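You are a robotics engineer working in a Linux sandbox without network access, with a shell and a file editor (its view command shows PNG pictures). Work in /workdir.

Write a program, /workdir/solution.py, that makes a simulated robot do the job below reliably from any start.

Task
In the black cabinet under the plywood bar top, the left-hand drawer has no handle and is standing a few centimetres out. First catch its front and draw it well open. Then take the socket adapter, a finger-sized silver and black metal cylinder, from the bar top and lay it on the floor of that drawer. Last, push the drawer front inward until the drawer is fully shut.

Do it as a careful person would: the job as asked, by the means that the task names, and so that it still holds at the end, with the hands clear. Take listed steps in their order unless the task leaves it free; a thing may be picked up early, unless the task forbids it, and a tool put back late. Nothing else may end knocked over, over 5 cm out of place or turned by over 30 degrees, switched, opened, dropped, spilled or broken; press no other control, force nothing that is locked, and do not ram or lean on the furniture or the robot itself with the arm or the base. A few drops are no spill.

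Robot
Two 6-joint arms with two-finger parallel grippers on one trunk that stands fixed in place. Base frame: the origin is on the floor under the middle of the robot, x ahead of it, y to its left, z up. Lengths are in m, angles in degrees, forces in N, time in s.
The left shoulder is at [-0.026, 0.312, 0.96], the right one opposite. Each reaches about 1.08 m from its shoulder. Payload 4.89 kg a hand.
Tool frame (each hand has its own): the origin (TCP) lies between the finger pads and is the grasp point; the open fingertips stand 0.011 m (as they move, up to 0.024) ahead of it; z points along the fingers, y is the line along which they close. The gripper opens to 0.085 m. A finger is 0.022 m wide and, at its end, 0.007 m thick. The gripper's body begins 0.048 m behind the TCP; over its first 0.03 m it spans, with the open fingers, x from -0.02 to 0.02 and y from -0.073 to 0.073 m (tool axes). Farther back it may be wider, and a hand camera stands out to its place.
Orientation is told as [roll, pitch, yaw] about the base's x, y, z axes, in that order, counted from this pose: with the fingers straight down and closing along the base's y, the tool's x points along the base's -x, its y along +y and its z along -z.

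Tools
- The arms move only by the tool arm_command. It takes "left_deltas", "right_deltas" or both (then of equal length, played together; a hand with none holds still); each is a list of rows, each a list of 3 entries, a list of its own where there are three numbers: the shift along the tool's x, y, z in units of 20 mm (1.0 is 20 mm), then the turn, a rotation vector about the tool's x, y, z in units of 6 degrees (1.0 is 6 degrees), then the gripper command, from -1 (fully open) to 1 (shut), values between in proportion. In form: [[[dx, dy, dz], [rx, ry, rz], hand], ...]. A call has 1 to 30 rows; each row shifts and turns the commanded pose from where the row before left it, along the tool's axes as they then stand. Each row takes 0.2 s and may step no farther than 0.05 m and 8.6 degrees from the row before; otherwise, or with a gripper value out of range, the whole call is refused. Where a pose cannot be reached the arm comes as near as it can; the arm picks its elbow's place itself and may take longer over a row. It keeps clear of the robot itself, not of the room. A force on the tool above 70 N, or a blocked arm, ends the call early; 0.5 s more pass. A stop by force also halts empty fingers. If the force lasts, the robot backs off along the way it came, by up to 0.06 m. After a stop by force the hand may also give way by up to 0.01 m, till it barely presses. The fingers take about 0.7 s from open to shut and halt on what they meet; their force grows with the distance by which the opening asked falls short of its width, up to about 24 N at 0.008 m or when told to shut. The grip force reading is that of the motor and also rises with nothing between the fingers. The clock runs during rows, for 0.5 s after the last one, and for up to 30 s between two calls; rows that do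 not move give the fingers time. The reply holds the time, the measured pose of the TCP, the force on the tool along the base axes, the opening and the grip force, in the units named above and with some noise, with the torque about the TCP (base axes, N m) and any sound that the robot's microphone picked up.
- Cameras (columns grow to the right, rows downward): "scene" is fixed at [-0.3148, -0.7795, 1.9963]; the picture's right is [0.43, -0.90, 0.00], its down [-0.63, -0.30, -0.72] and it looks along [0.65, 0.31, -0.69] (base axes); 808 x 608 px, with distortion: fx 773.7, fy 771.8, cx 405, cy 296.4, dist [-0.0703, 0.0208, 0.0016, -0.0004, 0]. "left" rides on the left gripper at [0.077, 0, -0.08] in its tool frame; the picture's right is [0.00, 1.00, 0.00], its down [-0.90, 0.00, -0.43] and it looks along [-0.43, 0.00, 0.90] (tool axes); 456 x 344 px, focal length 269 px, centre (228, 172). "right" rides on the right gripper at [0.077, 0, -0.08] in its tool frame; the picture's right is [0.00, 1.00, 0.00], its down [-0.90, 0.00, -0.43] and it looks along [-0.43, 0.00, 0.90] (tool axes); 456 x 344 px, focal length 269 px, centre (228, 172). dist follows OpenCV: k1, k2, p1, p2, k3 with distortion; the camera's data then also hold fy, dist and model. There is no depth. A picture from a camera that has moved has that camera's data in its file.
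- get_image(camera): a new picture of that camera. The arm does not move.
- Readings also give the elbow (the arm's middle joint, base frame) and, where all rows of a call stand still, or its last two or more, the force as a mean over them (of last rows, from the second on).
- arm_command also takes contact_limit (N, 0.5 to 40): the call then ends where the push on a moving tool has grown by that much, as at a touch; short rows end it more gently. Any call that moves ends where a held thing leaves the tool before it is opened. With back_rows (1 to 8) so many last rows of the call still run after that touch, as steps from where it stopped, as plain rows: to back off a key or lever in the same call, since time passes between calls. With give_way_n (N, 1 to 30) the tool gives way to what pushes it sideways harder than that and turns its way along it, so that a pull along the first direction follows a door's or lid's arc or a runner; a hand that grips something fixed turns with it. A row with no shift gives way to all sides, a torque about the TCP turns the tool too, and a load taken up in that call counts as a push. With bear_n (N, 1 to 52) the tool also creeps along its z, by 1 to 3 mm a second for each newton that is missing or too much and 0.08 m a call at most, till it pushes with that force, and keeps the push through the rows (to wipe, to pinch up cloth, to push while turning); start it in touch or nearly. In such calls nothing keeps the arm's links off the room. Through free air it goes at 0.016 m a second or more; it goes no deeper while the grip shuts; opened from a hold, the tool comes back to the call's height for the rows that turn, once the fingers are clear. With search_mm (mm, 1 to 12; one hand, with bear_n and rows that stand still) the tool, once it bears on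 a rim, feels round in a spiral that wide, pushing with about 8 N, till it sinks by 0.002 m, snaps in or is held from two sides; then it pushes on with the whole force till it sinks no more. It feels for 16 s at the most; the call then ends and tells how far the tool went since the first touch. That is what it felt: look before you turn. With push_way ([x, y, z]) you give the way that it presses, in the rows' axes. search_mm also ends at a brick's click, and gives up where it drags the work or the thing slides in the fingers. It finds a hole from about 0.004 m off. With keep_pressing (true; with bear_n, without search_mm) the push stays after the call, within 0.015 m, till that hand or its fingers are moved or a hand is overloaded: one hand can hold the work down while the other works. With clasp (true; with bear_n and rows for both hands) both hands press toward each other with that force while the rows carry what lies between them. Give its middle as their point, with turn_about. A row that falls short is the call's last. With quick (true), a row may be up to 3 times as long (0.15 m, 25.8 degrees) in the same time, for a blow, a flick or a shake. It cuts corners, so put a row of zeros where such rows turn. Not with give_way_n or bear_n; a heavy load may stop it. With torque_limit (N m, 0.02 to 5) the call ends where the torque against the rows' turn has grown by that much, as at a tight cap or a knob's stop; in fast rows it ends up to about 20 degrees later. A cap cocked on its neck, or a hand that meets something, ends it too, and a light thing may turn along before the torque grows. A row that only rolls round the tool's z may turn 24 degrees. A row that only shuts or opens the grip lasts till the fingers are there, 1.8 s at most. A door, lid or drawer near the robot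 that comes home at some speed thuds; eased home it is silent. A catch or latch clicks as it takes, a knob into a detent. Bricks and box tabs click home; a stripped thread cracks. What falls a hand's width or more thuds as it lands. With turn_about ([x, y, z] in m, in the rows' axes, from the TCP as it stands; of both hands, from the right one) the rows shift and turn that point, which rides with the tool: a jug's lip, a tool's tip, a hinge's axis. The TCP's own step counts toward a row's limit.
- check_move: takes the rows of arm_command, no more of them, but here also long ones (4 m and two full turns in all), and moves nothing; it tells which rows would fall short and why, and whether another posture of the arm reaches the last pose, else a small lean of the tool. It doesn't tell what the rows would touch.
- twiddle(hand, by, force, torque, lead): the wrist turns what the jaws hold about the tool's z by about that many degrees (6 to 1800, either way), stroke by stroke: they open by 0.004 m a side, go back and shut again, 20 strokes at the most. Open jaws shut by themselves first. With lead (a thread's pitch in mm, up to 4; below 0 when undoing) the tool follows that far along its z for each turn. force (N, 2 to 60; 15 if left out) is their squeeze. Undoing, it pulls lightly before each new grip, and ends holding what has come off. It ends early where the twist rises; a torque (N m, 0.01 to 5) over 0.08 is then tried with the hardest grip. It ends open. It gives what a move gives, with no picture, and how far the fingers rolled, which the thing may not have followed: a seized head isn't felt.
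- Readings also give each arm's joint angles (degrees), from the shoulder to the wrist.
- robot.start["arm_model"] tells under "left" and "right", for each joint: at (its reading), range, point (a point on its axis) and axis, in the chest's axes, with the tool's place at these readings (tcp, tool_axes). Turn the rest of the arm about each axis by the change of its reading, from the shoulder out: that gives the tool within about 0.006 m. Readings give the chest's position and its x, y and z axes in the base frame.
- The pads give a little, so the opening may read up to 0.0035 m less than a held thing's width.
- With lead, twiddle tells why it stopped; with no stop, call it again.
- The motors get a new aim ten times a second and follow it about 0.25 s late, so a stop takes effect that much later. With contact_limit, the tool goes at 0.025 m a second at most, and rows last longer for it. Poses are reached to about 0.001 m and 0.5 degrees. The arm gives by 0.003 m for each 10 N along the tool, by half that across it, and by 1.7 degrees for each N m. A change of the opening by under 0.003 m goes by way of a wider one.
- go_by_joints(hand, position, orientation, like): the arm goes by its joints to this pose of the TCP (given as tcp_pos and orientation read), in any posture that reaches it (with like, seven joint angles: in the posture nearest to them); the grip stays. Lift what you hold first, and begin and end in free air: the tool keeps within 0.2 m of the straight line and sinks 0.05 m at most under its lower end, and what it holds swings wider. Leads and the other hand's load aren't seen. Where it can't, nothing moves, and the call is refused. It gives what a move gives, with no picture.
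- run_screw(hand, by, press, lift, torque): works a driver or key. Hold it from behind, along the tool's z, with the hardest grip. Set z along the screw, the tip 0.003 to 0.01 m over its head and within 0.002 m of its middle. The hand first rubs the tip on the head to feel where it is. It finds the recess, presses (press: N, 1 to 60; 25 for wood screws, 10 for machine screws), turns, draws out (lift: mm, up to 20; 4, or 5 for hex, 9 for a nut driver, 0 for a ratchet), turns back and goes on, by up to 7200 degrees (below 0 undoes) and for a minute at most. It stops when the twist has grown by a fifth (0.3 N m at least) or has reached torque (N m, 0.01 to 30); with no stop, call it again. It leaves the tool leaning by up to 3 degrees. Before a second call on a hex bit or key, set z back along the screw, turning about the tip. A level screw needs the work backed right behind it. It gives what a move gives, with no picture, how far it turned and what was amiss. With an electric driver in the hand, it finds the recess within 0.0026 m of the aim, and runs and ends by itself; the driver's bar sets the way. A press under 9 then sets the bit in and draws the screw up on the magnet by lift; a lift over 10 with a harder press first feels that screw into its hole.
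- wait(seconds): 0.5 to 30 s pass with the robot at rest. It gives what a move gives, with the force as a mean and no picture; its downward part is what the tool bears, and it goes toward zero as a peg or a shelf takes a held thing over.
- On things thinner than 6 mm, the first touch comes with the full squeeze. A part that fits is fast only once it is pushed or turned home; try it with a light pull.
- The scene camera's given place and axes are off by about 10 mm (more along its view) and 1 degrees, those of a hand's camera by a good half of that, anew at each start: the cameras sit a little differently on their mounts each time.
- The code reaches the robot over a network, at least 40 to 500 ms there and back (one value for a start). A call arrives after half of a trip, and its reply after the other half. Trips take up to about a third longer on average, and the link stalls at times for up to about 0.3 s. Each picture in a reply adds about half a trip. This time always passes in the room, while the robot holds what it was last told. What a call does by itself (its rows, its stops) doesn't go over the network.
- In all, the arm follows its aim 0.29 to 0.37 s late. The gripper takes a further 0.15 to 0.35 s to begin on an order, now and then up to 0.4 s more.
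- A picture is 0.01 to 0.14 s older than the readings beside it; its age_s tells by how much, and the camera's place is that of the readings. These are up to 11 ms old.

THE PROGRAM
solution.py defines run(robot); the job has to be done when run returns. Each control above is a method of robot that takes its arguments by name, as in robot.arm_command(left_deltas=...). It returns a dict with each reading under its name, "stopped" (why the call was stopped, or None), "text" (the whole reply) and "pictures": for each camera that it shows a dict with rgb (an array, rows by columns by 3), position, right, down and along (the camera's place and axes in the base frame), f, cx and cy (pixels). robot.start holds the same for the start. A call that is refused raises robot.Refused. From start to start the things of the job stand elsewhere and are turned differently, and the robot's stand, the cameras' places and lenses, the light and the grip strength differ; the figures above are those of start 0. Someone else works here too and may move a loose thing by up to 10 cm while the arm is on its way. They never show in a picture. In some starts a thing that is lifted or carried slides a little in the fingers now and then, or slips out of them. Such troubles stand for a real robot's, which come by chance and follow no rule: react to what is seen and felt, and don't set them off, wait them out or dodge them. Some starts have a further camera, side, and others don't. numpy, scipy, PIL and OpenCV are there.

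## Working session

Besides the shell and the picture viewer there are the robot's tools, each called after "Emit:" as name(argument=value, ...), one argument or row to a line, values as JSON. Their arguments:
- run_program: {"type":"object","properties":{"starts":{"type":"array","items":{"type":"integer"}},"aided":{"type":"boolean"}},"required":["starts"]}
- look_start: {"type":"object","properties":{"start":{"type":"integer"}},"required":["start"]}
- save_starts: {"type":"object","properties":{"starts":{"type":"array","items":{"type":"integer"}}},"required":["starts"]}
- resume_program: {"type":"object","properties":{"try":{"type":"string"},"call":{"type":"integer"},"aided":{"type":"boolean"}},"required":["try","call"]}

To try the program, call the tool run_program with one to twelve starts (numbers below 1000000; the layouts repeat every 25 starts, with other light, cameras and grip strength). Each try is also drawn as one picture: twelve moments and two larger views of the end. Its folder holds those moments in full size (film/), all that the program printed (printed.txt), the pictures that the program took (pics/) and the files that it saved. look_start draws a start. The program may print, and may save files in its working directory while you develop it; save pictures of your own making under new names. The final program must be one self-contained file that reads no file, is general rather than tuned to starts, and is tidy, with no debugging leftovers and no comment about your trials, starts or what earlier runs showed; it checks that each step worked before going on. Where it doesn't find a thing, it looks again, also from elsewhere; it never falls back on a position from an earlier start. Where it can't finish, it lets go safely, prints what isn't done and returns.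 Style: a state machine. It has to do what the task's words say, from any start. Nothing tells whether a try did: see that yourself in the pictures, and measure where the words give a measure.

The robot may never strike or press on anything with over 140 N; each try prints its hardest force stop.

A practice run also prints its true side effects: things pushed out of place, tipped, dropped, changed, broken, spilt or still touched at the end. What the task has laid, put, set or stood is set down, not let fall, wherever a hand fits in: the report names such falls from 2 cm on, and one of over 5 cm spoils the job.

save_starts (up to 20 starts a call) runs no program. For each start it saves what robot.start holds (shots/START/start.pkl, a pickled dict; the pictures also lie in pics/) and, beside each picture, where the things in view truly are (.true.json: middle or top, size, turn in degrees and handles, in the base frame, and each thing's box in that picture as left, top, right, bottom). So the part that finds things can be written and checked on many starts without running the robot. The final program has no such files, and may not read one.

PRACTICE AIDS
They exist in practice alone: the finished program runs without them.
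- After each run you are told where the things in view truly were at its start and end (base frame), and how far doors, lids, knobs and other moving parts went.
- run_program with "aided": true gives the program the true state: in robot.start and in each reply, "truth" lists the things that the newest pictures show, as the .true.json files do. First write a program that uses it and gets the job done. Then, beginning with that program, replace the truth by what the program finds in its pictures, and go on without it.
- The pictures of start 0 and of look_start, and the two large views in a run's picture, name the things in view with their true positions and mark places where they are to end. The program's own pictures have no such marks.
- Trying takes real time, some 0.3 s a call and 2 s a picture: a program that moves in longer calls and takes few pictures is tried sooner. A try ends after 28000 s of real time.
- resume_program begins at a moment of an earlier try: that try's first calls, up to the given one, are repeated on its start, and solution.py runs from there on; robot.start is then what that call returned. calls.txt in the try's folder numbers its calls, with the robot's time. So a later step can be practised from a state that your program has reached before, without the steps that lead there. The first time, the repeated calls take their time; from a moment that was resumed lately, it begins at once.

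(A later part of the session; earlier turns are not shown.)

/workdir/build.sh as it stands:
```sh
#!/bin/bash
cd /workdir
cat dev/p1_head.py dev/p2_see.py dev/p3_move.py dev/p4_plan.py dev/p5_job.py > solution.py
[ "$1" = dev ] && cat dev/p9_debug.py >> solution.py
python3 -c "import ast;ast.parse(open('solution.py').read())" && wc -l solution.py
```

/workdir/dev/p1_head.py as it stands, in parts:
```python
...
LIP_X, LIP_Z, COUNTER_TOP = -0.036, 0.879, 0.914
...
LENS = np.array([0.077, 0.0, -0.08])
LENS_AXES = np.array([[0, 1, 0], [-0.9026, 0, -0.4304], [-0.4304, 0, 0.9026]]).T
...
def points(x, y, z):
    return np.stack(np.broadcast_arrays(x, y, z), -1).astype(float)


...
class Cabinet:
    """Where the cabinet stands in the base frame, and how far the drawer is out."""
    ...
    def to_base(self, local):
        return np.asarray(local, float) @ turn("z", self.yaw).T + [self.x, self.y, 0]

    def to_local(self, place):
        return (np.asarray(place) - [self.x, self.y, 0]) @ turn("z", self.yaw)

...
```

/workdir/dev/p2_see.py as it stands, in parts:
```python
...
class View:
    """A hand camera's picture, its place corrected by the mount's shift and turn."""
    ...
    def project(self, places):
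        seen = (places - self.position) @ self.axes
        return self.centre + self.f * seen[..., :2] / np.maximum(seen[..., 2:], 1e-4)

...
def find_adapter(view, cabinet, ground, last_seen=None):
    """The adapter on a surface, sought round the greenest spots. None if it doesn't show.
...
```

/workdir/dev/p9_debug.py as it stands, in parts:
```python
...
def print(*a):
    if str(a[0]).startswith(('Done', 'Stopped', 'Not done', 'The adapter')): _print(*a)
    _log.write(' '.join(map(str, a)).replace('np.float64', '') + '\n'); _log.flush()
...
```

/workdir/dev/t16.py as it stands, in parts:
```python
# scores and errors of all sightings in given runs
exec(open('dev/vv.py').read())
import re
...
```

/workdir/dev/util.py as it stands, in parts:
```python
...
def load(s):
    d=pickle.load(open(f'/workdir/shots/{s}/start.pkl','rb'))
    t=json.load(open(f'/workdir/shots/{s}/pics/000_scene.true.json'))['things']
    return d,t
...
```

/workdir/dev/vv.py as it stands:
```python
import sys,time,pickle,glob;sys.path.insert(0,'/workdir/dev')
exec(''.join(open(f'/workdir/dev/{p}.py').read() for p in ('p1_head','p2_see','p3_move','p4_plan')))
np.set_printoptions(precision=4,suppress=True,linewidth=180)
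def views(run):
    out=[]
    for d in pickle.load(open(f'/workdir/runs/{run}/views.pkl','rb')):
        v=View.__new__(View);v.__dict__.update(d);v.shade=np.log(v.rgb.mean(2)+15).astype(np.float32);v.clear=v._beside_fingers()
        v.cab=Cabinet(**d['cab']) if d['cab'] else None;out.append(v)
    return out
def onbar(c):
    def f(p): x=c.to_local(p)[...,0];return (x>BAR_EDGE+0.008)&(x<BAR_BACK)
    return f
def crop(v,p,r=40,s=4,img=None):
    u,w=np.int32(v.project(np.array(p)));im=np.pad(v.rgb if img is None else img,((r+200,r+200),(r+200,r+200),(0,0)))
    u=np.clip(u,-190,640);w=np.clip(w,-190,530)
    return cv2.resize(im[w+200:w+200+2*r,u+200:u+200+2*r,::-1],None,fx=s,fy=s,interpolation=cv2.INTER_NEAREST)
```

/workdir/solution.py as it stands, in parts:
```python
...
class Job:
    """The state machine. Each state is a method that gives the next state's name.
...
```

Emit:
run_program(
  starts=[100,101,102,103,104,105,106,107,108,109,110,111],
)

```text
start 100: the program ran to its end; ended at 152 s after 46 calls; force stops 0; side effects: none; picture: runs/020_start100/film.png
truly, at the start (base frame, m): far black cabinet left drawer middle [0.75, -0.561, 0.749], slid to 0.06 (shut 0.0, open 0.36); socket adapter middle [0.709, -0.698, 1.091], turned -30.0 degrees
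truly, at the end (base frame, m): far black cabinet left drawer middle [0.792, -0.603, 0.749], slid to -0.0 (shut 0.0, open 0.36)
truly, parts that move: far black cabinet left drawer slides from 0 (shut) to 360 (open) mm: 60 at the start, -0 to 350.4 on the way, -0 at the end; bar clamp jaw slides from -80 (shut) to 100 (open) mm: 0 at the start, 0 to 0 on the way, 0 at the end; bar clamp trigger slides from 0 (shut) to 10 (open) mm: -0 at the start, -0 to -0 on the way, -0 at the end; bar clamp release button slides from 0 (shut) to 4 (open) mm: -0 at the start, -0 to -0 on the way, -0 at the end; far black cabinet left door turns from 0 (shut) to 105 (open) degrees: 0 at the start, 0 to 0 on the way, 0 at the end
Done: the adapter lies in the drawer, and the drawer is shut.

start 101: the program ran to its end; ended at 144 s after 45 calls; force stops 0; side effects: none; picture: runs/020_start101/film.png
truly, at the start (base frame, m): far black cabinet left drawer middle [0.877, 0.084, 0.749], slid to 0.06 (shut 0.0, open 0.36); socket adapter middle [0.965, 0.087, 1.091], turned 85.0 degrees
truly, at the end (base frame, m): far black cabinet left drawer middle [0.937, 0.084, 0.749], slid to -0.0 (shut 0.0, open 0.36); socket adapter middle [1.078, 0.142, 0.732], turned 91.0 degrees
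truly, parts that move: far black cabinet left drawer slides from 0 (shut) to 360 (open) mm: 60 at the start, -0 to 355.7 on the way, -0 at the end; bar clamp release button slides from 0 (shut) to 4 (open) mm: -0 at the start, -0 to -0 on the way, -0 at the end; bar clamp jaw slides from -80 (shut) to 100 (open) mm: 0 at the start, 0 to 0 on the way, 0 at the end; far black cabinet left door turns from 0 (shut) to 105 (open) degrees: 0 at the start, 0 to 0 on the way, 0 at the end
Done: the adapter lies in the drawer, and the drawer is shut.

start 102: the program ran to its end; ended at 178 s after 62 calls; force stops 0; side effects: none; picture: runs/020_start102/film.png
truly, at the start (base frame, m): far black cabinet left drawer middle [0.827, 0.134, 0.749], slid to 0.06 (shut 0.0, open 0.36); socket adapter middle [0.881, 0.021, 1.091], turned 75.0 degrees
truly, at the end (base frame, m): far black cabinet left drawer middle [0.887, 0.134, 0.749], slid to -0.0 (shut 0.0, open 0.36); socket adapter middle [1.028, 0.069, 0.732], turned 0.0 degrees
truly, parts that move: far black cabinet left drawer slides from 0 (shut) to 360 (open) mm: 60 at the start, -0 to 353.8 on the way, -0 at the end; bar clamp release button slides from 0 (shut) to 4 (open) mm: -0 at the start, -0 to -0 on the way, -0 at the end; bar clamp jaw slides from -80 (shut) to 100 (open) mm: 0 at the start, 0 to 0 on the way, 0 at the end; bar clamp trigger slides from 0 (shut) to 10 (open) mm: -0 at the start, -0 to -0 on the way, -0 at the end; far black cabinet left door turns from 0 (shut) to 105 (open) degrees: 0 at the start, 0 to 0 on the way, 0 at the end; far black cabinet right drawer slides from 0 (shut) to 360 (open) mm: 0 at the start, 0 to 0 on the way, 0 at the end
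Done: the adapter lies in the drawer, and the drawer is shut.

start 103: the program ran to its end; ended at 141 s after 45 calls; force stops 0; side effects: none; picture: runs/020_start103/film.png
truly, at the start (base frame, m): far black cabinet left drawer middle [0.877, 0.134, 0.749], slid to 0.06 (shut 0.0, open 0.36); socket adapter middle [0.941, 0.237, 1.091], turned -132.0 degrees
truly, at the end (base frame, m): far black cabinet left drawer middle [0.937, 0.134, 0.749], slid to -0.0 (shut 0.0, open 0.36); socket adapter middle [1.074, 0.194, 0.732], turned -89.0 degrees
truly, parts that move: far black cabinet left drawer slides from 0 (shut) to 360 (open) mm: 60 at the start, -0 to 349.2 on the way, -0 at the end; bar clamp jaw slides from -80 (shut) to 100 (open) mm: 0 at the start, 0 to 0 on the way, 0 at the end; bar clamp trigger slides from 0 (shut) to 10 (open) mm: -0 at the start, -0 to -0 on the way, -0 at the end; bar clamp release button slides from 0 (shut) to 4 (open) mm: -0 at the start, -0 to -0 on the way, -0 at the end; far black cabinet left door turns from 0 (shut) to 105 (open) degrees: 0 at the start, 0 to 0 on the way, 0 at the end
Done: the adapter lies in the drawer, and the drawer is shut.

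start 104: the program ran to its end; ended at 173 s after 61 calls; force stops 0; side effects: none; picture: runs/020_start104/film.png
truly, at the start (base frame, m): far black cabinet left drawer middle [0.977, 0.134, 0.749], slid to 0.06 (shut 0.0, open 0.36); socket adapter middle [0.99, 0.035, 1.091], turned 33.0 degrees; far black cabinet left drawer floor top [1.007, 0.132, 0.722], turned -90.0 degrees
truly, at the end (base frame, m): far black cabinet left drawer middle [1.037, 0.134, 0.749], slid to -0.0 (shut 0.0, open 0.36); socket adapter middle [1.184, 0.201, 0.732], turned 0.0 degrees
truly, parts that move: far black cabinet left drawer slides from 0 (shut) to 360 (open) mm: 60 at the start, -0 to 351.1 on the way, -0 at the end; bar clamp release button slides from 0 (shut) to 4 (open) mm: -0 at the start, -0 to -0 on the way, -0 at the end; bar clamp jaw slides from -80 (shut) to 100 (open) mm: 0 at the start, 0 to 0 on the way, 0 at the end; bar clamp trigger slides from 0 (shut) to 10 (open) mm: -0 at the start, -0 to -0 on the way, -0 at the end; far black cabinet left door turns from 0 (shut) to 105 (open) degrees: 0 at the start, 0 to 0 on the way, 0 at the end
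Done: the adapter lies in the drawer, and the drawer is shut.

start 105: the program ran to its end; ended at 158 s after 59 calls; force stops 0; side effects: none; picture: runs/020_start105/film.png
truly, at the start (base frame, m): far black cabinet left drawer middle [0.777, -0.066, 0.749], slid to 0.06 (shut 0.0, open 0.36); socket adapter middle [0.951, -0.343, 1.091], turned -27.0 degrees; far black cabinet left drawer floor top [0.807, -0.067, 0.722], turned -90.0 degrees
truly, at the end (base frame, m): far black cabinet left drawer middle [0.837, -0.066, 0.749], slid to -0.0 (shut 0.0, open 0.36)
truly, parts that move: far black cabinet left drawer slides from 0 (shut) to 360 (open) mm: 60 at the start, -0 to 349 on the way, -0 at the end; bar clamp jaw slides from -80 (shut) to 100 (open) mm: 0 at the start, 0 to 0 on the way, 0 at the end; bar clamp trigger slides from 0 (shut) to 10 (open) mm: -0 at the start, -0 to -0 on the way, -0 at the end; bar clamp release button slides from 0 (shut) to 4 (open) mm: -0 at the start, -0 to -0 on the way, -0 at the end; far black cabinet right drawer slides from 0 (shut) to 360 (open) mm: 0 at the start, 0 to 0 on the way, 0 at the end
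Done: the adapter lies in the drawer, and the drawer is shut.

start 106: the program ran to its end; ended at 140 s after 45 calls; force stops 0; side effects: none; picture: runs/020_start106/film.png
truly, at the start (base frame, m): far black cabinet left drawer middle [0.827, -0.116, 0.749], slid to 0.06 (shut 0.0, open 0.36); socket adapter middle [1.028, -0.297, 1.091], turned -80.0 degrees; far black cabinet left drawer floor top [0.857, -0.117, 0.722], turned -90.0 degrees
truly, at the end (base frame, m): far black cabinet left drawer middle [0.887, -0.116, 0.749], slid to -0.0 (shut 0.0, open 0.36); socket adapter middle [1.027, -0.187, 0.732], turned -88.0 degrees
truly, parts that move: far black cabinet left drawer slides from 0 (shut) to 360 (open) mm: 60 at the start, -0 to 350.4 on the way, -0 at the end; bar clamp jaw slides from -80 (shut) to 100 (open) mm: 0 at the start, 0 to 0 on the way, 0 at the end; bar clamp trigger slides from 0 (shut) to 10 (open) mm: -0 at the start, -0 to -0 on the way, -0 at the end; bar clamp release button slides from 0 (shut) to 4 (open) mm: -0 at the start, -0 to -0 on the way, -0 at the end; far black cabinet left door turns from 0 (shut) to 105 (open) degrees: 0 at the start, 0 to 0 on the way, 0 at the end
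Done: the adapter lies in the drawer, and the drawer is shut.

start 107: the program ran to its end; ended at 151 s after 51 calls; force stops 0; side effects: none; picture: runs/020_start107/film.png
truly, at the start (base frame, m): far black cabinet left drawer middle [0.827, 0.084, 0.749], slid to 0.06 (shut 0.0, open 0.36); socket adapter middle [1.003, 0.164, 1.091], turned -179.0 degrees; far black cabinet left drawer floor top [0.857, 0.082, 0.722], turned -90.0 degrees
truly, at the end (base frame, m): far black cabinet left drawer middle [0.887, 0.084, 0.749], slid to -0.0 (shut 0.0, open 0.36); socket adapter middle [1.036, 0.147, 0.732], turned 180.0 degrees
truly, parts that move: far black cabinet left drawer slides from 0 (shut) to 360 (open) mm: 60 at the start, -0 to 351.5 on the way, -0 at the end; bar clamp release button slides from 0 (shut) to 4 (open) mm: -0 at the start, -0 to -0 on the way, -0 at the end; bar clamp jaw slides from -80 (shut) to 100 (open) mm: 0 at the start, 0 to 0 on the way, 0 at the end; bar clamp trigger slides from 0 (shut) to 10 (open) mm: -0 at the start, -0 to -0 on the way, -0 at the end; far black cabinet left door turns from 0 (shut) to 105 (open) degrees: 0 at the start, 0 to 0 on the way, 0 at the end
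Done: the adapter lies in the drawer, and the drawer is shut.

start 108: the program ran to its end; ended at 143 s after 49 calls; force stops 0; side effects: none; picture: runs/020_start108/film.png
truly, at the start (base frame, m): far black cabinet left drawer middle [0.877, 0.034, 0.749], slid to 0.06 (shut 0.0, open 0.36); socket adapter middle [1.008, -0.107, 1.091], turned 33.0 degrees; far black cabinet left drawer floor top [0.907, 0.033, 0.722], turned -90.0 degrees
truly, at the end (base frame, m): far black cabinet left drawer middle [0.937, 0.034, 0.749], slid to -0.0 (shut 0.0, open 0.36); socket adapter middle [1.083, -0.026, 0.732], turned 1.0 degrees
truly, parts that move: far black cabinet left drawer slides from 0 (shut) to 360 (open) mm: 60 at the start, -0 to 350.1 on the way, -0 at the end; bar clamp jaw slides from -80 (shut) to 100 (open) mm: 0 at the start, 0 to 0 on the way, 0 at the end; bar clamp trigger slides from 0 (shut) to 10 (open) mm: -0 at the start, -0 to -0 on the way, -0 at the end; far black cabinet left door turns from 0 (shut) to 105 (open) degrees: 0 at the start, 0 to 0 on the way, 0 at the end; far black cabinet right drawer slides from 0 (shut) to 360 (open) mm: 0 at the start, 0 to 0 on the way, 0 at the end
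Done: the adapter lies in the drawer, and the drawer is shut.

start 109: the program ran to its end; ended at 146 s after 45 calls; force stops 0; side effects: none; picture: runs/020_start109/film.png
truly, at the start (base frame, m): far black cabinet left drawer middle [0.827, 0.084, 0.749], slid to 0.06 (shut 0.0, open 0.36); socket adapter middle [1.035, 0.255, 1.091], turned 66.0 degrees; far black cabinet left drawer floor top [0.857, 0.082, 0.722], turned -90.0 degrees
truly, at the end (base frame, m): far black cabinet left drawer middle [0.887, 0.084, 0.749], slid to -0.0 (shut 0.0, open 0.36); socket adapter middle [1.031, 0.143, 0.732], turned 89.0 degrees
truly, parts that move: far black cabinet left drawer slides from 0 (shut) to 360 (open) mm: 60 at the start, -0 to 353.1 on the way, -0 at the end; bar clamp release button slides from 0 (shut) to 4 (open) mm: -0 at the start, -0 to -0 on the way, -0 at the end; bar clamp jaw slides from -80 (shut) to 100 (open) mm: 0 at the start, 0 to 0 on the way, 0 at the end; bar clamp trigger slides from 0 (shut) to 10 (open) mm: -0 at the start, -0 to -0 on the way, -0 at the end; far black cabinet left door turns from 0 (shut) to 105 (open) degrees: 0 at the start, 0 to 0 on the way, 0 at the end
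Done: the adapter lies in the drawer, and the drawer is shut.

start 110: the program ran to its end; ended at 176 s after 61 calls; force stops 0; side effects: none; picture: runs/020_start110/film.png
truly, at the start (base frame, m): far black cabinet left drawer middle [0.877, 0.184, 0.749], slid to 0.06 (shut 0.0, open 0.36); socket adapter middle [1.031, 0.176, 1.091], turned 173.0 degrees; far black cabinet left drawer floor top [0.907, 0.182, 0.722], turned -90.0 degrees
truly, at the end (base frame, m): far black cabinet left drawer middle [0.937, 0.184, 0.749], slid to -0.0 (shut 0.0, open 0.36); socket adapter middle [1.083, 0.249, 0.732], turned -180.0 degrees
truly, parts that move: far black cabinet left drawer slides from 0 (shut) to 360 (open) mm: 60 at the start, -0 to 349.6 on the way, -0 at the end; bar clamp release button slides from 0 (shut) to 4 (open) mm: -0 at the start, -0 to -0 on the way, -0 at the end; bar clamp jaw slides from -80 (shut) to 100 (open) mm: 0 at the start, 0 to 0 on the way, 0 at the end; bar clamp trigger slides from 0 (shut) to 10 (open) mm: -0 at the start, -0 to -0 on the way, -0 at the end; far black cabinet left door turns from 0 (shut) to 105 (open) degrees: 0 at the start, 0 to 0 on the way, 0 at the end
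Done: the adapter lies in the drawer, and the drawer is shut.

start 111: the program ran to its end; ended at 301 s after 124 calls; force stops 0; side effects: socket driver was dropped, not set down; socket adapter was let fall 16 cm into its place; picture: runs/020_start111/film.png
truly, at the start (base frame, m): far black cabinet left drawer middle [0.827, 0.184, 0.749], slid to 0.06 (shut 0.0, open 0.36); socket adapter middle [0.812, 0.073, 1.091], turned -58.0 degrees; far black cabinet left drawer floor top [0.857, 0.182, 0.722], turned -90.0 degrees
truly, at the end (base frame, m): far black cabinet left drawer middle [0.535, 0.184, 0.749], slid to 0.3519 (shut 0.0, open 0.36); socket adapter middle [0.8, 0.263, 0.924], turned 155.0 degrees; far black cabinet left drawer floor top [0.565, 0.182, 0.722], turned -90.0 degrees
truly, parts that move: far black cabinet left drawer slides from 0 (shut) to 360 (open) mm: 60 at the start, 60 to 351.9 on the way, 351.9 at the end; bar clamp jaw slides from -80 (shut) to 100 (open) mm: 0 at the start, 0 to 0 on the way, 0 at the end; bar clamp trigger slides from 0 (shut) to 10 (open) mm: -0 at the start, -0 to -0 on the way, -0 at the end; far black cabinet left door turns from 0 (shut) to 105 (open) degrees: 0 at the start, 0 to 0 on the way, 0 at the end; bar clamp release button slides from 0 (shut) to 4 (open) mm: -0 at the start, -0 to -0 on the way, -0 at the end
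Stopped: the adapter is out of reach.
Not done: lay the adapter in it, push the drawer shut.
```

View /workdir/runs/020_start111/film.png

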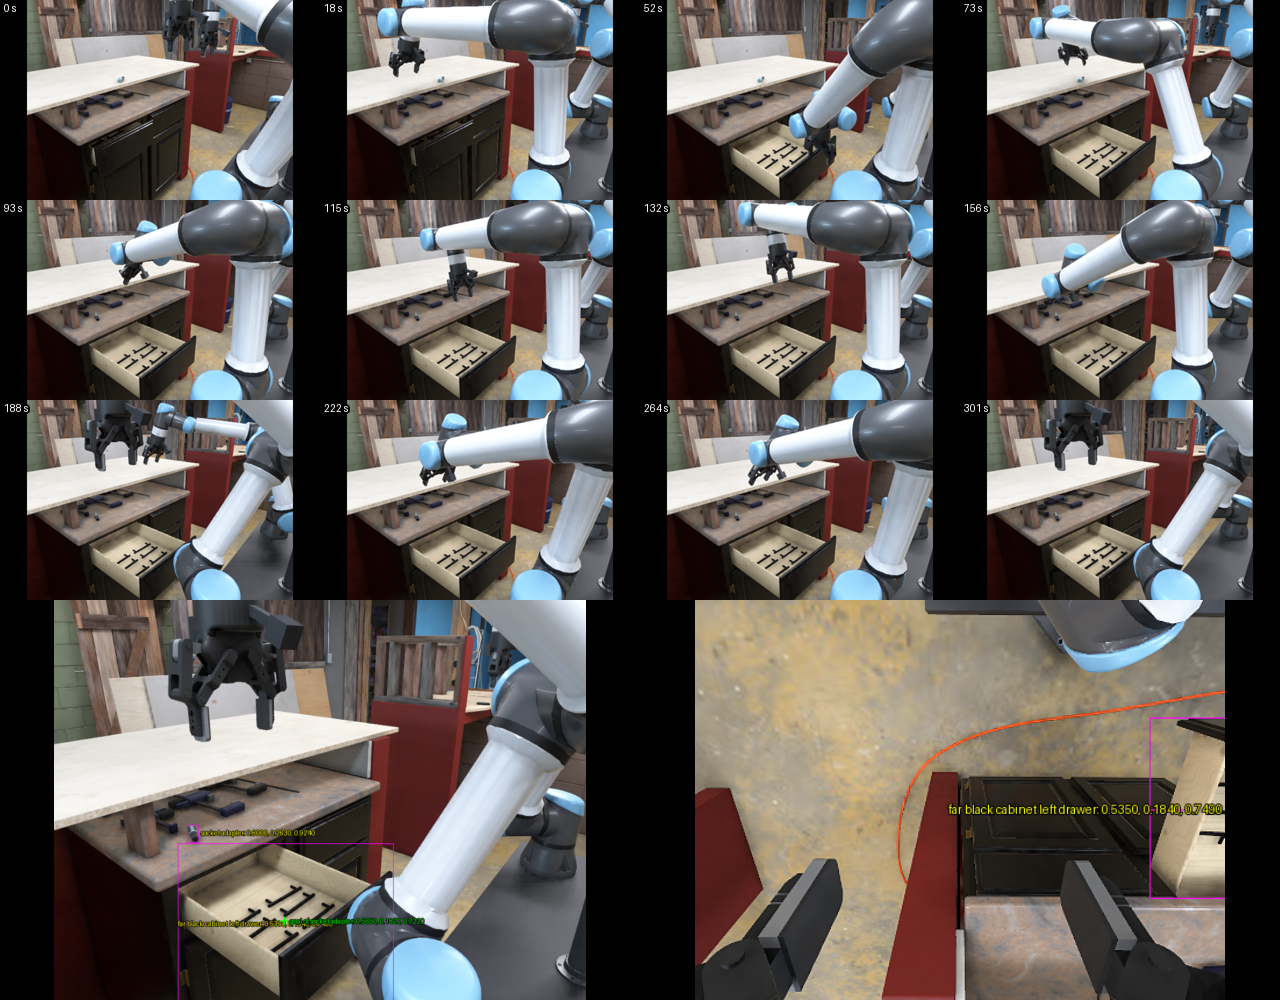

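```bash
cd /workdir && cut -c1-220 runs/020_start111/calls.txt | sed -n '20,130p'; ls runs/020_start111/pics | head -80
```

```text
20 63.4 s arm_command
21 63.7 s get_image
22 65.8 s arm_command
23 68.3 s arm_command
24 68.6 s get_image
25 73.2 s arm_command
26 73.5 s get_image
27 77.0 s arm_command
28 77.3 s get_image
29 80.6 s arm_command
30 83.9 s arm_command
31 86.2 s arm_command
32 88.2 s arm_command
33 93.0 s arm_command
34 95.5 s arm_command
35 98.1 s arm_command
36 100.0 s arm_command
37 100.3 s get_image
38 103.8 s arm_command
39 104.1 s get_image
40 108.4 s arm_command
41 108.7 s get_image
42 112.8 s arm_command
43 114.6 s arm_command
44 114.8 s get_image
45 118.3 s arm_command
46 118.6 s get_image
47 121.7 s arm_command
48 122.0 s get_image
49 125.5 s arm_command
50 127.8 s arm_command
51 128.1 s get_image
52 132.0 s arm_command
53 133.9 s arm_command
54 134.2 s get_image
55 137.6 s arm_command
56 139.9 s arm_command
57 140.2 s get_image
58 143.9 s arm_command
59 144.2 s get_image
60 147.8 s arm_command
61 149.9 s arm_command
62 151.2 s arm_command
63 153.8 s arm_command
64 156.1 s arm_command
65 158.9 s arm_command
66 161.2 s arm_command
67 161.5 s get_image
68 165.1 s arm_command
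69 165.3 s get_image
70 168.7 s arm_command
71 170.6 s arm_command
72 172.0 s arm_command
73 174.6 s arm_command
74 176.7 s arm_command
75 179.5 s arm_command
76 183.1 s arm_command
77 187.6 s arm_command
78 187.9 s get_image
79 191.9 s arm_command
80 194.2 s arm_command
81 194.5 s get_image
82 198.0 s arm_command
83 198.4 s get_image
84 201.8 s arm_command
85 203.9 s arm_command
86 205.3 s arm_command
87 207.8 s arm_command
88 209.9 s arm_command
89 212.8 s arm_command
90 218.4 s arm_command
91 221.7 s arm_command
92 224.1 s arm_command
93 224.3 s get_image
94 227.8 s arm_command
95 228.1 s get_image
96 231.6 s arm_command
97 233.7 s arm_command
98 235.0 s arm_command
99 237.6 s arm_command
100 240.1 s arm_command
101 243.0 s arm_command
102 245.4 s arm_command
103 245.6 s get_image
104 249.3 s arm_command
105 249.6 s get_image
106 252.9 s arm_command
107 255.0 s arm_command
108 256.4 s arm_command
109 258.9 s arm_command
110 261.0 s arm_command
111 263.9 s arm_command
112 267.5 s arm_command
113 273.0 s arm_command
114 275.4 s arm_command
115 275.6 s get_image
116 279.2 s arm_command
117 279.4 s get_image
118 282.9 s arm_command
119 284.8 s arm_command
120 286.3 s arm_command
121 288.8 s arm_command
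122 290.8 s arm_command
123 295.1 s arm_command
124 300.6 s arm_command
000_left.json
000_left.png
000_right.json
000_right.png
000_scene.json
000_scene.png
000_side.json
000_side.png
004_left.json
004_left.png
007_left.json
007_left.png
010_left.json
010_left.png
012_left.json
012_left.png
015_left.json
015_left.png
026_left.json
026_left.png
028_left.json
028_left.png
032_left.json
032_left.png
035_left.json
035_left.png
037_left.json
037_left.png
050_left.json
050_left.png
052_left.json
052_left.png
055_left.json
055_left.png
059_left.json
059_left.png
061_left.json
061_left.png
064_left.json
064_left.png
067_left.json
067_left.png
071_left.json
071_left.png
075_left.json
075_left.png
077_left.json
077_left.png
087_left.json
087_left.png
090_left.json
090_left.png
101_right.json
101_right.png
104_right.json
104_right.png
107_right.json
107_right.png
119_left.json
119_left.png
121_left.json
121_left.png
130_left.json
130_left.png
133_left.json
133_left.png
144_right.json
144_right.png
147_right.json
147_right.png
```

```bash
cd /workdir && cat dev/mont.py; ls runs/020_start111/pics/*.png | wc -l; ls runs/020_start111/pics/*.png | tail -22 | xargs -n1 basename | tr '\n' ' '; python3 - <<'E'
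import cv2,glob,numpy as np
fs=sorted(glob.glob('/workdir/runs/020_start111/pics/*.png'))
fs=[f for f in fs if int(f.split('/')[-1][:3])>=35]
ims=[]
for f in fs:
    im=cv2.imread(f);cv2.putText(im,f.split('/')[-1][:-4],(5,18),0,0.6,(0,255,255),2);ims.append(cv2.resize(im,None,fx=0.8,fy=0.8,interpolation=cv2.INTER_AREA))
while len(ims)%4: ims.append(ims[0]*0)
cv2.imwrite('/tmp/m.png',np.vstack([np.hstack(ims[i:i+4]) for i in range(0,len(ims),4)]))
E
```

```text
import sys,cv2,numpy as np,glob
def mont(files,out,cols=3,scale=1.3,gamma=1.0,label=True):
    ims=[]
    for f in files:
        im=cv2.imread(f) if isinstance(f,str) else f
        im=cv2.resize(im,(int(456*scale),int(344*scale)),interpolation=cv2.INTER_CUBIC if scale>1 else cv2.INTER_AREA)
        im=(255*(im/255.)**gamma).astype(np.uint8)
        if label and isinstance(f,str): cv2.putText(im,f.split('/')[1][:14]+' '+f.split('/')[-1][:9],(5,18),0,0.55,(0,255,0),2)
        ims.append(im)
    while len(ims)%cols: ims.append(np.zeros_like(ims[0]))
    cv2.imwrite(out,np.vstack([np.hstack(ims[i:i+cols]) for i in range(0,len(ims),cols)]))
if __name__=='__main__':
    mont(sys.argv[4:],'/workdir/pics/m.png',int(sys.argv[1]),float(sys.argv[2]),float(sys.argv[3]))
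35
037_left.png 050_left.png 052_left.png 055_left.png 059_left.png 061_left.png 064_left.png 067_left.png 071_left.png 075_left.png 077_left.png 087_left.png 090_left.png 101_right.png 104_right.png 107_right.png 119_left.png 121_left.png 130_left.png 133_left.png 144_right.png 147_right.png 
```

View /tmp/m.png

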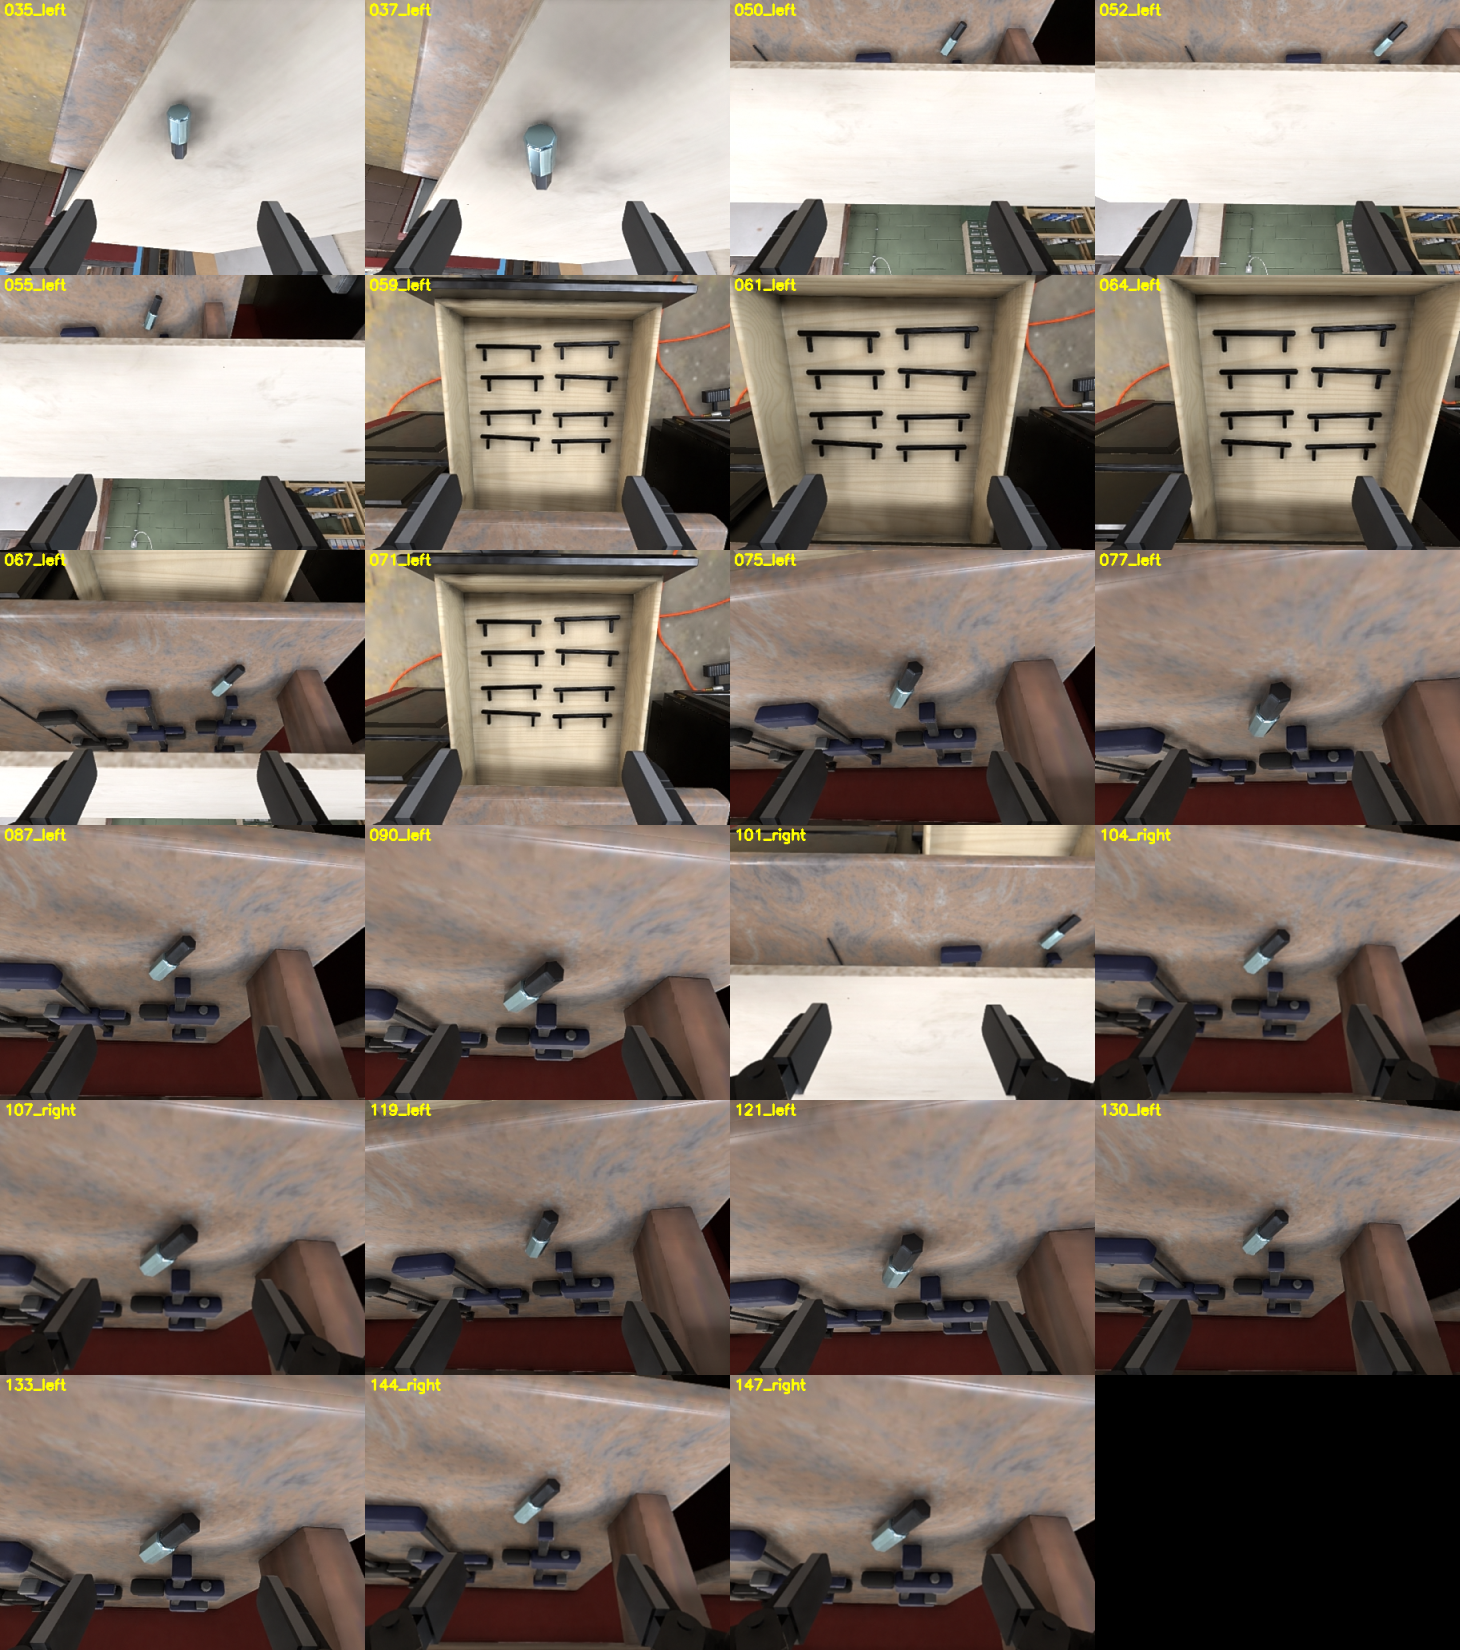

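Emit:
save_starts(
  starts=[111],
)

```text
shots/111: start.pkl, pics/000_scene.true.json, pics/000_right.true.json, pics/000_left.true.json, pics/000_side.true.json
```

```bash
cd /workdir && cp solution.py dev/bak/final_v1.py && cat > dev/p9_resume.py <<'E'


# DEV ONLY: begin after a slip
_init = Job.__init__
def _resumed(self, robot):
    first = pickle.load(open('/workdir/shots/%d/start.pkl' % RESUMED, 'rb'))
    now = robot.start
    robot.start = {**first, **now, 'pictures': first['pictures']}
    _init(self, robot)
    self.grasp = True
Job.__init__ = _resumed
E
./build.sh dev; cat dev/p9_resume.py >> solution.py; echo "RESUMED=111" >> solution.py
```

```text
1179 solution.py
```

Emit:
resume_program(
  try="020_start111",
  call=35,
)

```text
start 111: the program ran to its end; ended at 185 s after 38 calls; force stops 1, the hardest at 70 N; side effects: socket driver was dropped, not set down; picture: runs/022_start111/film.png
truly, at the start (base frame, m): far black cabinet left drawer middle [0.827, 0.184, 0.749], slid to 0.06 (shut 0.0, open 0.36); socket adapter middle [0.812, 0.073, 1.091], turned -58.0 degrees; far black cabinet left drawer floor top [0.857, 0.182, 0.722], turned -90.0 degrees
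truly, at the end (base frame, m): far black cabinet left drawer middle [0.535, 0.184, 0.749], slid to 0.3515 (shut 0.0, open 0.36); socket adapter middle [0.517, 0.13, 0.732], turned 55.0 degrees; far black cabinet left drawer floor top [0.566, 0.182, 0.722], turned -90.0 degrees
truly, parts that move: far black cabinet left drawer slides from 0 (shut) to 360 (open) mm: 60 at the start, 60 to 351.5 on the way, 351.5 at the end; bar clamp jaw slides from -80 (shut) to 100 (open) mm: 0 at the start, 0 to 0 on the way, 0 at the end; bar clamp trigger slides from 0 (shut) to 10 (open) mm: -0 at the start, -0 to -0 on the way, -0 at the end; far black cabinet left door turns from 0 (shut) to 105 (open) degrees: 0 at the start, 0 to 0 on the way, 0 at the end
Stopped: step 'measure_cabinet' did not succeed.
Not done: draw the drawer open, lay the adapter in it, push the drawer shut.
```

```bash
cd /workdir && cut -c1-300 runs/022_start111/log.txt; cat runs/022_start111/calls.txt | sed -n '28,45p'; ls runs | tail -3
```

```text
== find_cabinet
    guess_cabinet Cabinet(x=(0.6959005169536253), y=(0.09655294145533505), yaw=(3.0), opening=0.0) 2.0s
    Cabinet(x=(0.6959005169536253), y=(0.09655294145533505), yaw=(3.0), opening=0.0)
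== measure_cabinet
   r 3  at [-0.4267 -0.5751  1.3005] F [-0.3, -0.3, 0.5] w 0.0853 t 100.4   
   l 6  at [-0.06    0.1996  1.1997] F [-1.0, -0.3, 0.2] w 0.085 t 102.6   
   view 0
    fit_mount [ 0.0026 -0.0084  0.0026  0.0009 -0.0013 -0.0104] 0.8s
   l 10  at [-0.3201  0.0497  1.221 ] F [-0.1, 0.1, 0.0] w 0.085 t 106.7   
   view 1
    guess_cabinet Cabinet(x=(0.7216725264968271), y=(0.17801338292298924), yaw=(3.0), opening=0.0) 2.1s
    Cabinet(x=(0.7216725264968271), y=(0.17801338292298924), yaw=(3.0), opening=0.0)
== measure_cabinet
   l 12  at [-0.0592  0.2013  1.199 ] F [-0.1, -0.2, -0.3] w 0.085 t 112.6   
   view 2
    fit_mount [ 0.0026 -0.0084  0.0026  0.001  -0.0015 -0.0102] 1.1s
   l 10  at [-0.3194  0.0489  1.2215] F [-0.3, -0.3, -0.3] w 0.085 t 117.0   
   view 3
    guess_cabinet Cabinet(x=(0.7715190759117829), y=(0.19989576159646022), yaw=(-3.0), opening=0.0) 2.5s
    refine_cabinet Cabinet(x=(0.7210814388451201), y=(0.1847574507260238), yaw=(0.1799999999999986), opening=0.0) 0.1s
   l 9  at [-0.1405 -0.0018  1.0493] F [0.6, -0.4, 0.2] w 0.085 t 122.8   
   view 4
    fit_cabinet (Cabinet(x=(0.7183560052234872), y=(0.18364121746990283), yaw=(0.3155795779451436), opening=0.0), array([ 0.003 , -0.0083,  0.0026,  0.0016, -0.005 , -0.0102])) 0.2s
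    measure_opening None 0.1s
   l 5  at [-0.1999  0.0404  1.101 ] F [0.0, 0.1, -0.1] w 0.085 t 125.4   
   view 5
    fit_cabinet (Cabinet(x=(0.7178110920083857), y=(0.1840568321395805), yaw=(0.3451996335001911), opening=0.0), array([ 0.0028, -0.0081,  0.0025,  0.0034, -0.0032, -0.0102])) 0.2s
    measure_opening None 0.1s
    Cabinet(x=(0.7210814388451201), y=(0.1847574507260238), yaw=(0.1799999999999986), opening=0.0)
== find_cabinet
   l 10  at [0.2988 0.2011 1.299 ] F [-0.7, 0.0, 0.4] w 0.085 t 129.0   
   view 6
   l 8  at [0.3005 0.199  1.3003] F [0.0, 0.5, -0.2] w 0.085 t 131.9   
   view 7
   l 8  at [0.3004 0.2003 1.2997] F [-0.7, 0.1, -0.7] w 0.085 t 134.9   
   view 8
    guess_cabinet Cabinet(x=(0.9104057518752141), y=(0.7619621821012685), yaw=(81.0), opening=0.0) 3.0s
    Cabinet(x=(0.9104057518752141), y=(0.7619621821012685), yaw=(81.0), opening=0.0)
== measure_cabinet
   l 19  at [-0.0594  0.2019  1.1974] F [0.3, -0.4, 0.0] w 0.085 t 143.0   
   view 9
    fit_mount [ 0.0028 -0.0084  0.0027 -0.     -0.0022 -0.0092] 0.9s
   l 10  at [-0.3211  0.0492  1.2172] F [-0.7, 0.2, -0.8] w 0.085 t 147.3   
   view 10
    guess_cabinet Cabinet(x=(0.9052201161568572), y=(0.7397307221583861), yaw=(69.0), opening=0.0) 2.9s
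    refine_cabinet None 0.0s
   l 8  at [-0.177  -0.004   1.0927] F [0.0, 0.3, 2.8] w 0.085 t 152.7 stopped in row 7 (left hand): the force on the tool passed its limit at 70 N (the readings are from after the   
   l 4  at [-0.2005  0.0392  1.1002] F [0.0, -0.1, 0.2] w 0.085 t 154.4   
   view 11
    fit_cabinet (None, None) 0.4s
    Cabinet(x=(0.9052201161568572), y=(0.7397307221583861), yaw=(69.0), opening=0.0)
== find_cabinet
   l 17  at [0.2985 0.3025 1.2991] F [-0.7, 0.1, 0.9] w 0.085 t 159.6   
   view 12
   l 8  at [0.3003 0.2975 1.3011] F [-0.2, 0.2, -0.5] w 0.085 t 162.5   
   view 13
   l 8  at [0.3004 0.3005 1.2998] F [-0.1, 0.1, 0.0] w 0.085 t 165.5   
   view 14
    guess_cabinet Cabinet(x=(0.7434867454511613), y=(-0.48582657331442897), yaw=(21.0), opening=0.0) 2.8s
    Cabinet(x=(0.7434867454511613), y=(-0.48582657331442897), yaw=(21.0), opening=0.0)
== measure_cabinet
   l 9  at [-0.0612  1.08    1.3   ] F [-1.0, -1.0, 0.0] w 0.085 t 171.4   
   r 12  at [-0.0596  0.2     1.2006] F [0.3, 0.2, 0.0] w 0.0853 t 174.8   
   view 15
    fit_mount [ 0.0029  0.0007 -0.0047  0.0008  0.0008 -0.0065] 0.9s
   r 10  at [-0.3202  0.0496  1.2179] F [-0.3, -0.3, 0.9] w 0.0853 t 179.0   
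   view 16
    guess_cabinet Cabinet(x=(0.7750000000000004), y=(0.19999999999999984), yaw=(0.0), opening=0.0) 3.2s
    Cabinet(x=(0.7750000000000004), y=(0.19999999999999984), yaw=(0.0), opening=0.0)
Stopped: step 'measure_cabinet' did not succeed.
   r 7  at [-0.4751 -0.7002  1.3011] F [0.0, 0.2, 0.4] w 0.0853 t 184.9   
Not done: draw the drawer open, lay the adapter in it, push the drawer shut.
28 76.1 s get_image
29 79.6 s arm_command
30 82.8 s arm_command
31 85.3 s arm_command
32 87.1 s arm_command
33 91.9 s arm_command
34 94.3 s arm_command
35 96.8 s arm_command
36 100.4 s arm_command
37 102.6 s arm_command
38 102.8 s get_image
39 106.7 s arm_command
40 107.0 s get_image
41 112.6 s arm_command
42 112.8 s get_image
43 117.0 s arm_command
44 117.3 s get_image
45 122.8 s arm_command
020_start110
020_start111
022_start111
```

View /workdir/runs/022_start111/film.png

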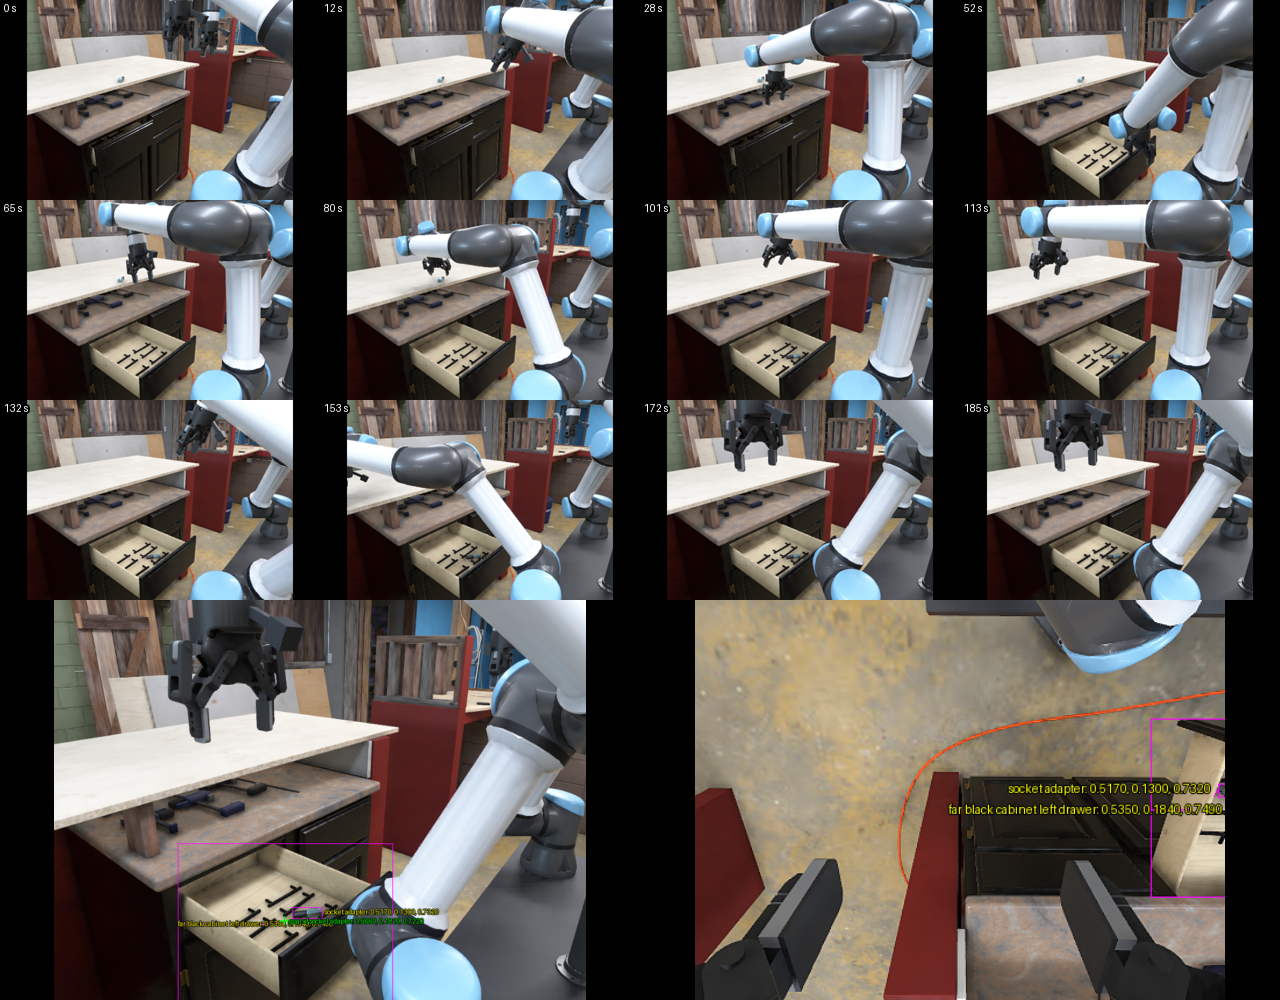

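```bash
cd /workdir && grep -h "refine_cabinet None\|fit_cabinet (None\|measure_opening None\|guess_cabinet None" runs/01*/log.txt runs/009*/log.txt | cut -c1-30 | sort | uniq -c; cat runs/020_start111/pics/077_left.json | head -c 700; echo; cat > dev/t21.py <<'E'
exec(open('dev/vv.py').read())
import json
C=Cabinet(0.7175,0.184,0,0.352)
MOUNT={'left':np.array([0.003,-0.0083,0.0026,0.0016,-0.005,-0.0102]),'right':np.array([0.0029,0.0007,-0.0047,0.0008,0.0008,-0.0065])}
def view(n):
    d=json.load(open(f'runs/020_start111/pics/{n}.json'));d['rgb']=cv2.imread(f'runs/020_start111/pics/{n}.png')[...,::-1]
    if 'along' not in d: print(d.keys())
    return View(d,MOUNT[n.split('_')[1]])
for n in '067_left 075_left 077_left 087_left 090_left 104_right 107_right 119_left 121_left 130_left 133_left 144_right 147_right'.split():
    v=view(n);pos,ax=v.told;R=ax@LENS_AXES.T;tcp=pos-R@LENS
    a=find_adapter(v,C,COUNTER_TOP);z=R[:,2]
    print(n,'tcp',C.to_local(tcp),'lean %.0f head %.0f'%(np.degrees(np.arccos(-z[2])),np.degrees(np.arctan2(z[1],z[0]))),'axis hits',C.to_local(tcp+z*(0.925-tcp[2])/z[2])[:2],'adapter',a and (C.to_local(a.middle)[:2],round(a.heading)))
v=view('067_left');x,y=np.arange(-0.04,0.25,0.0005),np.arange(-0.2,0.26,0.0005)
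px=v.project(C.to_base(points(x[:,None],y,COUNTER_TOP+0.01))).astype(np.float32)
im=cv2.remap(v.rgb[...,::-1].copy(),px[...,0],px[...,1],cv2.INTER_CUBIC)
for k in range(-2,13): cv2.line(im,(0,int((k*0.02+0.04)/0.0005)),(12,int((k*0.02+0.04)/0.0005)),(0,255,255));cv2.putText(im,'%.2f'%(k*0.02),(14,int((k*0.02+0.04)/0.0005)+4),0,0.4,(0,255,255))
for k in range(-5,7): cv2.putText(im,'|%.2f'%(k*0.04),(int((k*0.04+0.2)/0.0005),12),0,0.4,(0,255,255))
cv2.imwrite('/tmp/m.png',im)
E
python3 dev/t21.py
```

```text
{"position": [0.6409, 0.2935, 1.007], "right": [0.1503, 0.9887, 0.0012], "down": [0.5007, -0.0771, 0.8622], "along": [0.8525, -0.129, -0.5065], "f": 269.0, "cx": 228.0, "cy": 172.0, "age_s": 0.029}
067_left tcp [-0.0989  0.0002  1.1201] lean 30 head 1 axis hits [0.0122 0.0014] adapter (array([0.0833, 0.079 ]), 336)
075_left tcp [-0.0057  0.0983  1.0314] lean 34 head -8 axis hits [0.065 0.088] adapter (array([0.0851, 0.0794]), 336)
077_left tcp [0.0308 0.0932 0.9839] lean 34 head -9 axis hits [0.0701 0.0873] adapter (array([0.0858, 0.0793]), 336)
087_left tcp [-0.0039  0.0811  1.0316] lean 34 head 6 axis hits [0.0669 0.0883] adapter (array([0.0848, 0.0793]), 336)
090_left tcp [0.0294 0.0856 0.9821] lean 34 head 5 axis hits [0.0678 0.0892] adapter (array([0.0838, 0.0795]), 337)
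104_right tcp [-0.0057  0.0784  1.0307] lean 34 head 7 axis hits [0.0648 0.0872] adapter (array([0.0848, 0.0793]), 336)
107_right tcp [0.0284 0.0841 0.9823] lean 34 head 6 axis hits [0.0669 0.0884] adapter (array([0.0835, 0.0796]), 336)
119_left tcp [-0.0039  0.0987  1.0309] lean 34 head -9 axis hits [0.0666 0.0875] adapter (array([0.0848, 0.0798]), 336)
121_left tcp [0.0308 0.0956 0.9827] lean 34 head -9 axis hits [0.0695 0.0894] adapter (array([0.0858, 0.0793]), 336)
130_left tcp [-0.0035  0.0831  1.0319] lean 34 head 6 axis hits [0.0678 0.0904] adapter (array([0.0843, 0.079 ]), 336)
133_left tcp [0.0288 0.0837 0.9817] lean 34 head 6 axis hits [0.0665 0.088 ] adapter (array([0.0838, 0.0795]), 337)
144_right tcp [-0.0048  0.0787  1.0302] lean 34 head 7 axis hits [0.0656 0.0874] adapter (array([0.0848, 0.0795]), 336)
147_right tcp [0.0293 0.0822 0.9818] lean 34 head 7 axis hits [0.0672 0.0865] adapter (array([0.0835, 0.0791]), 336)
```

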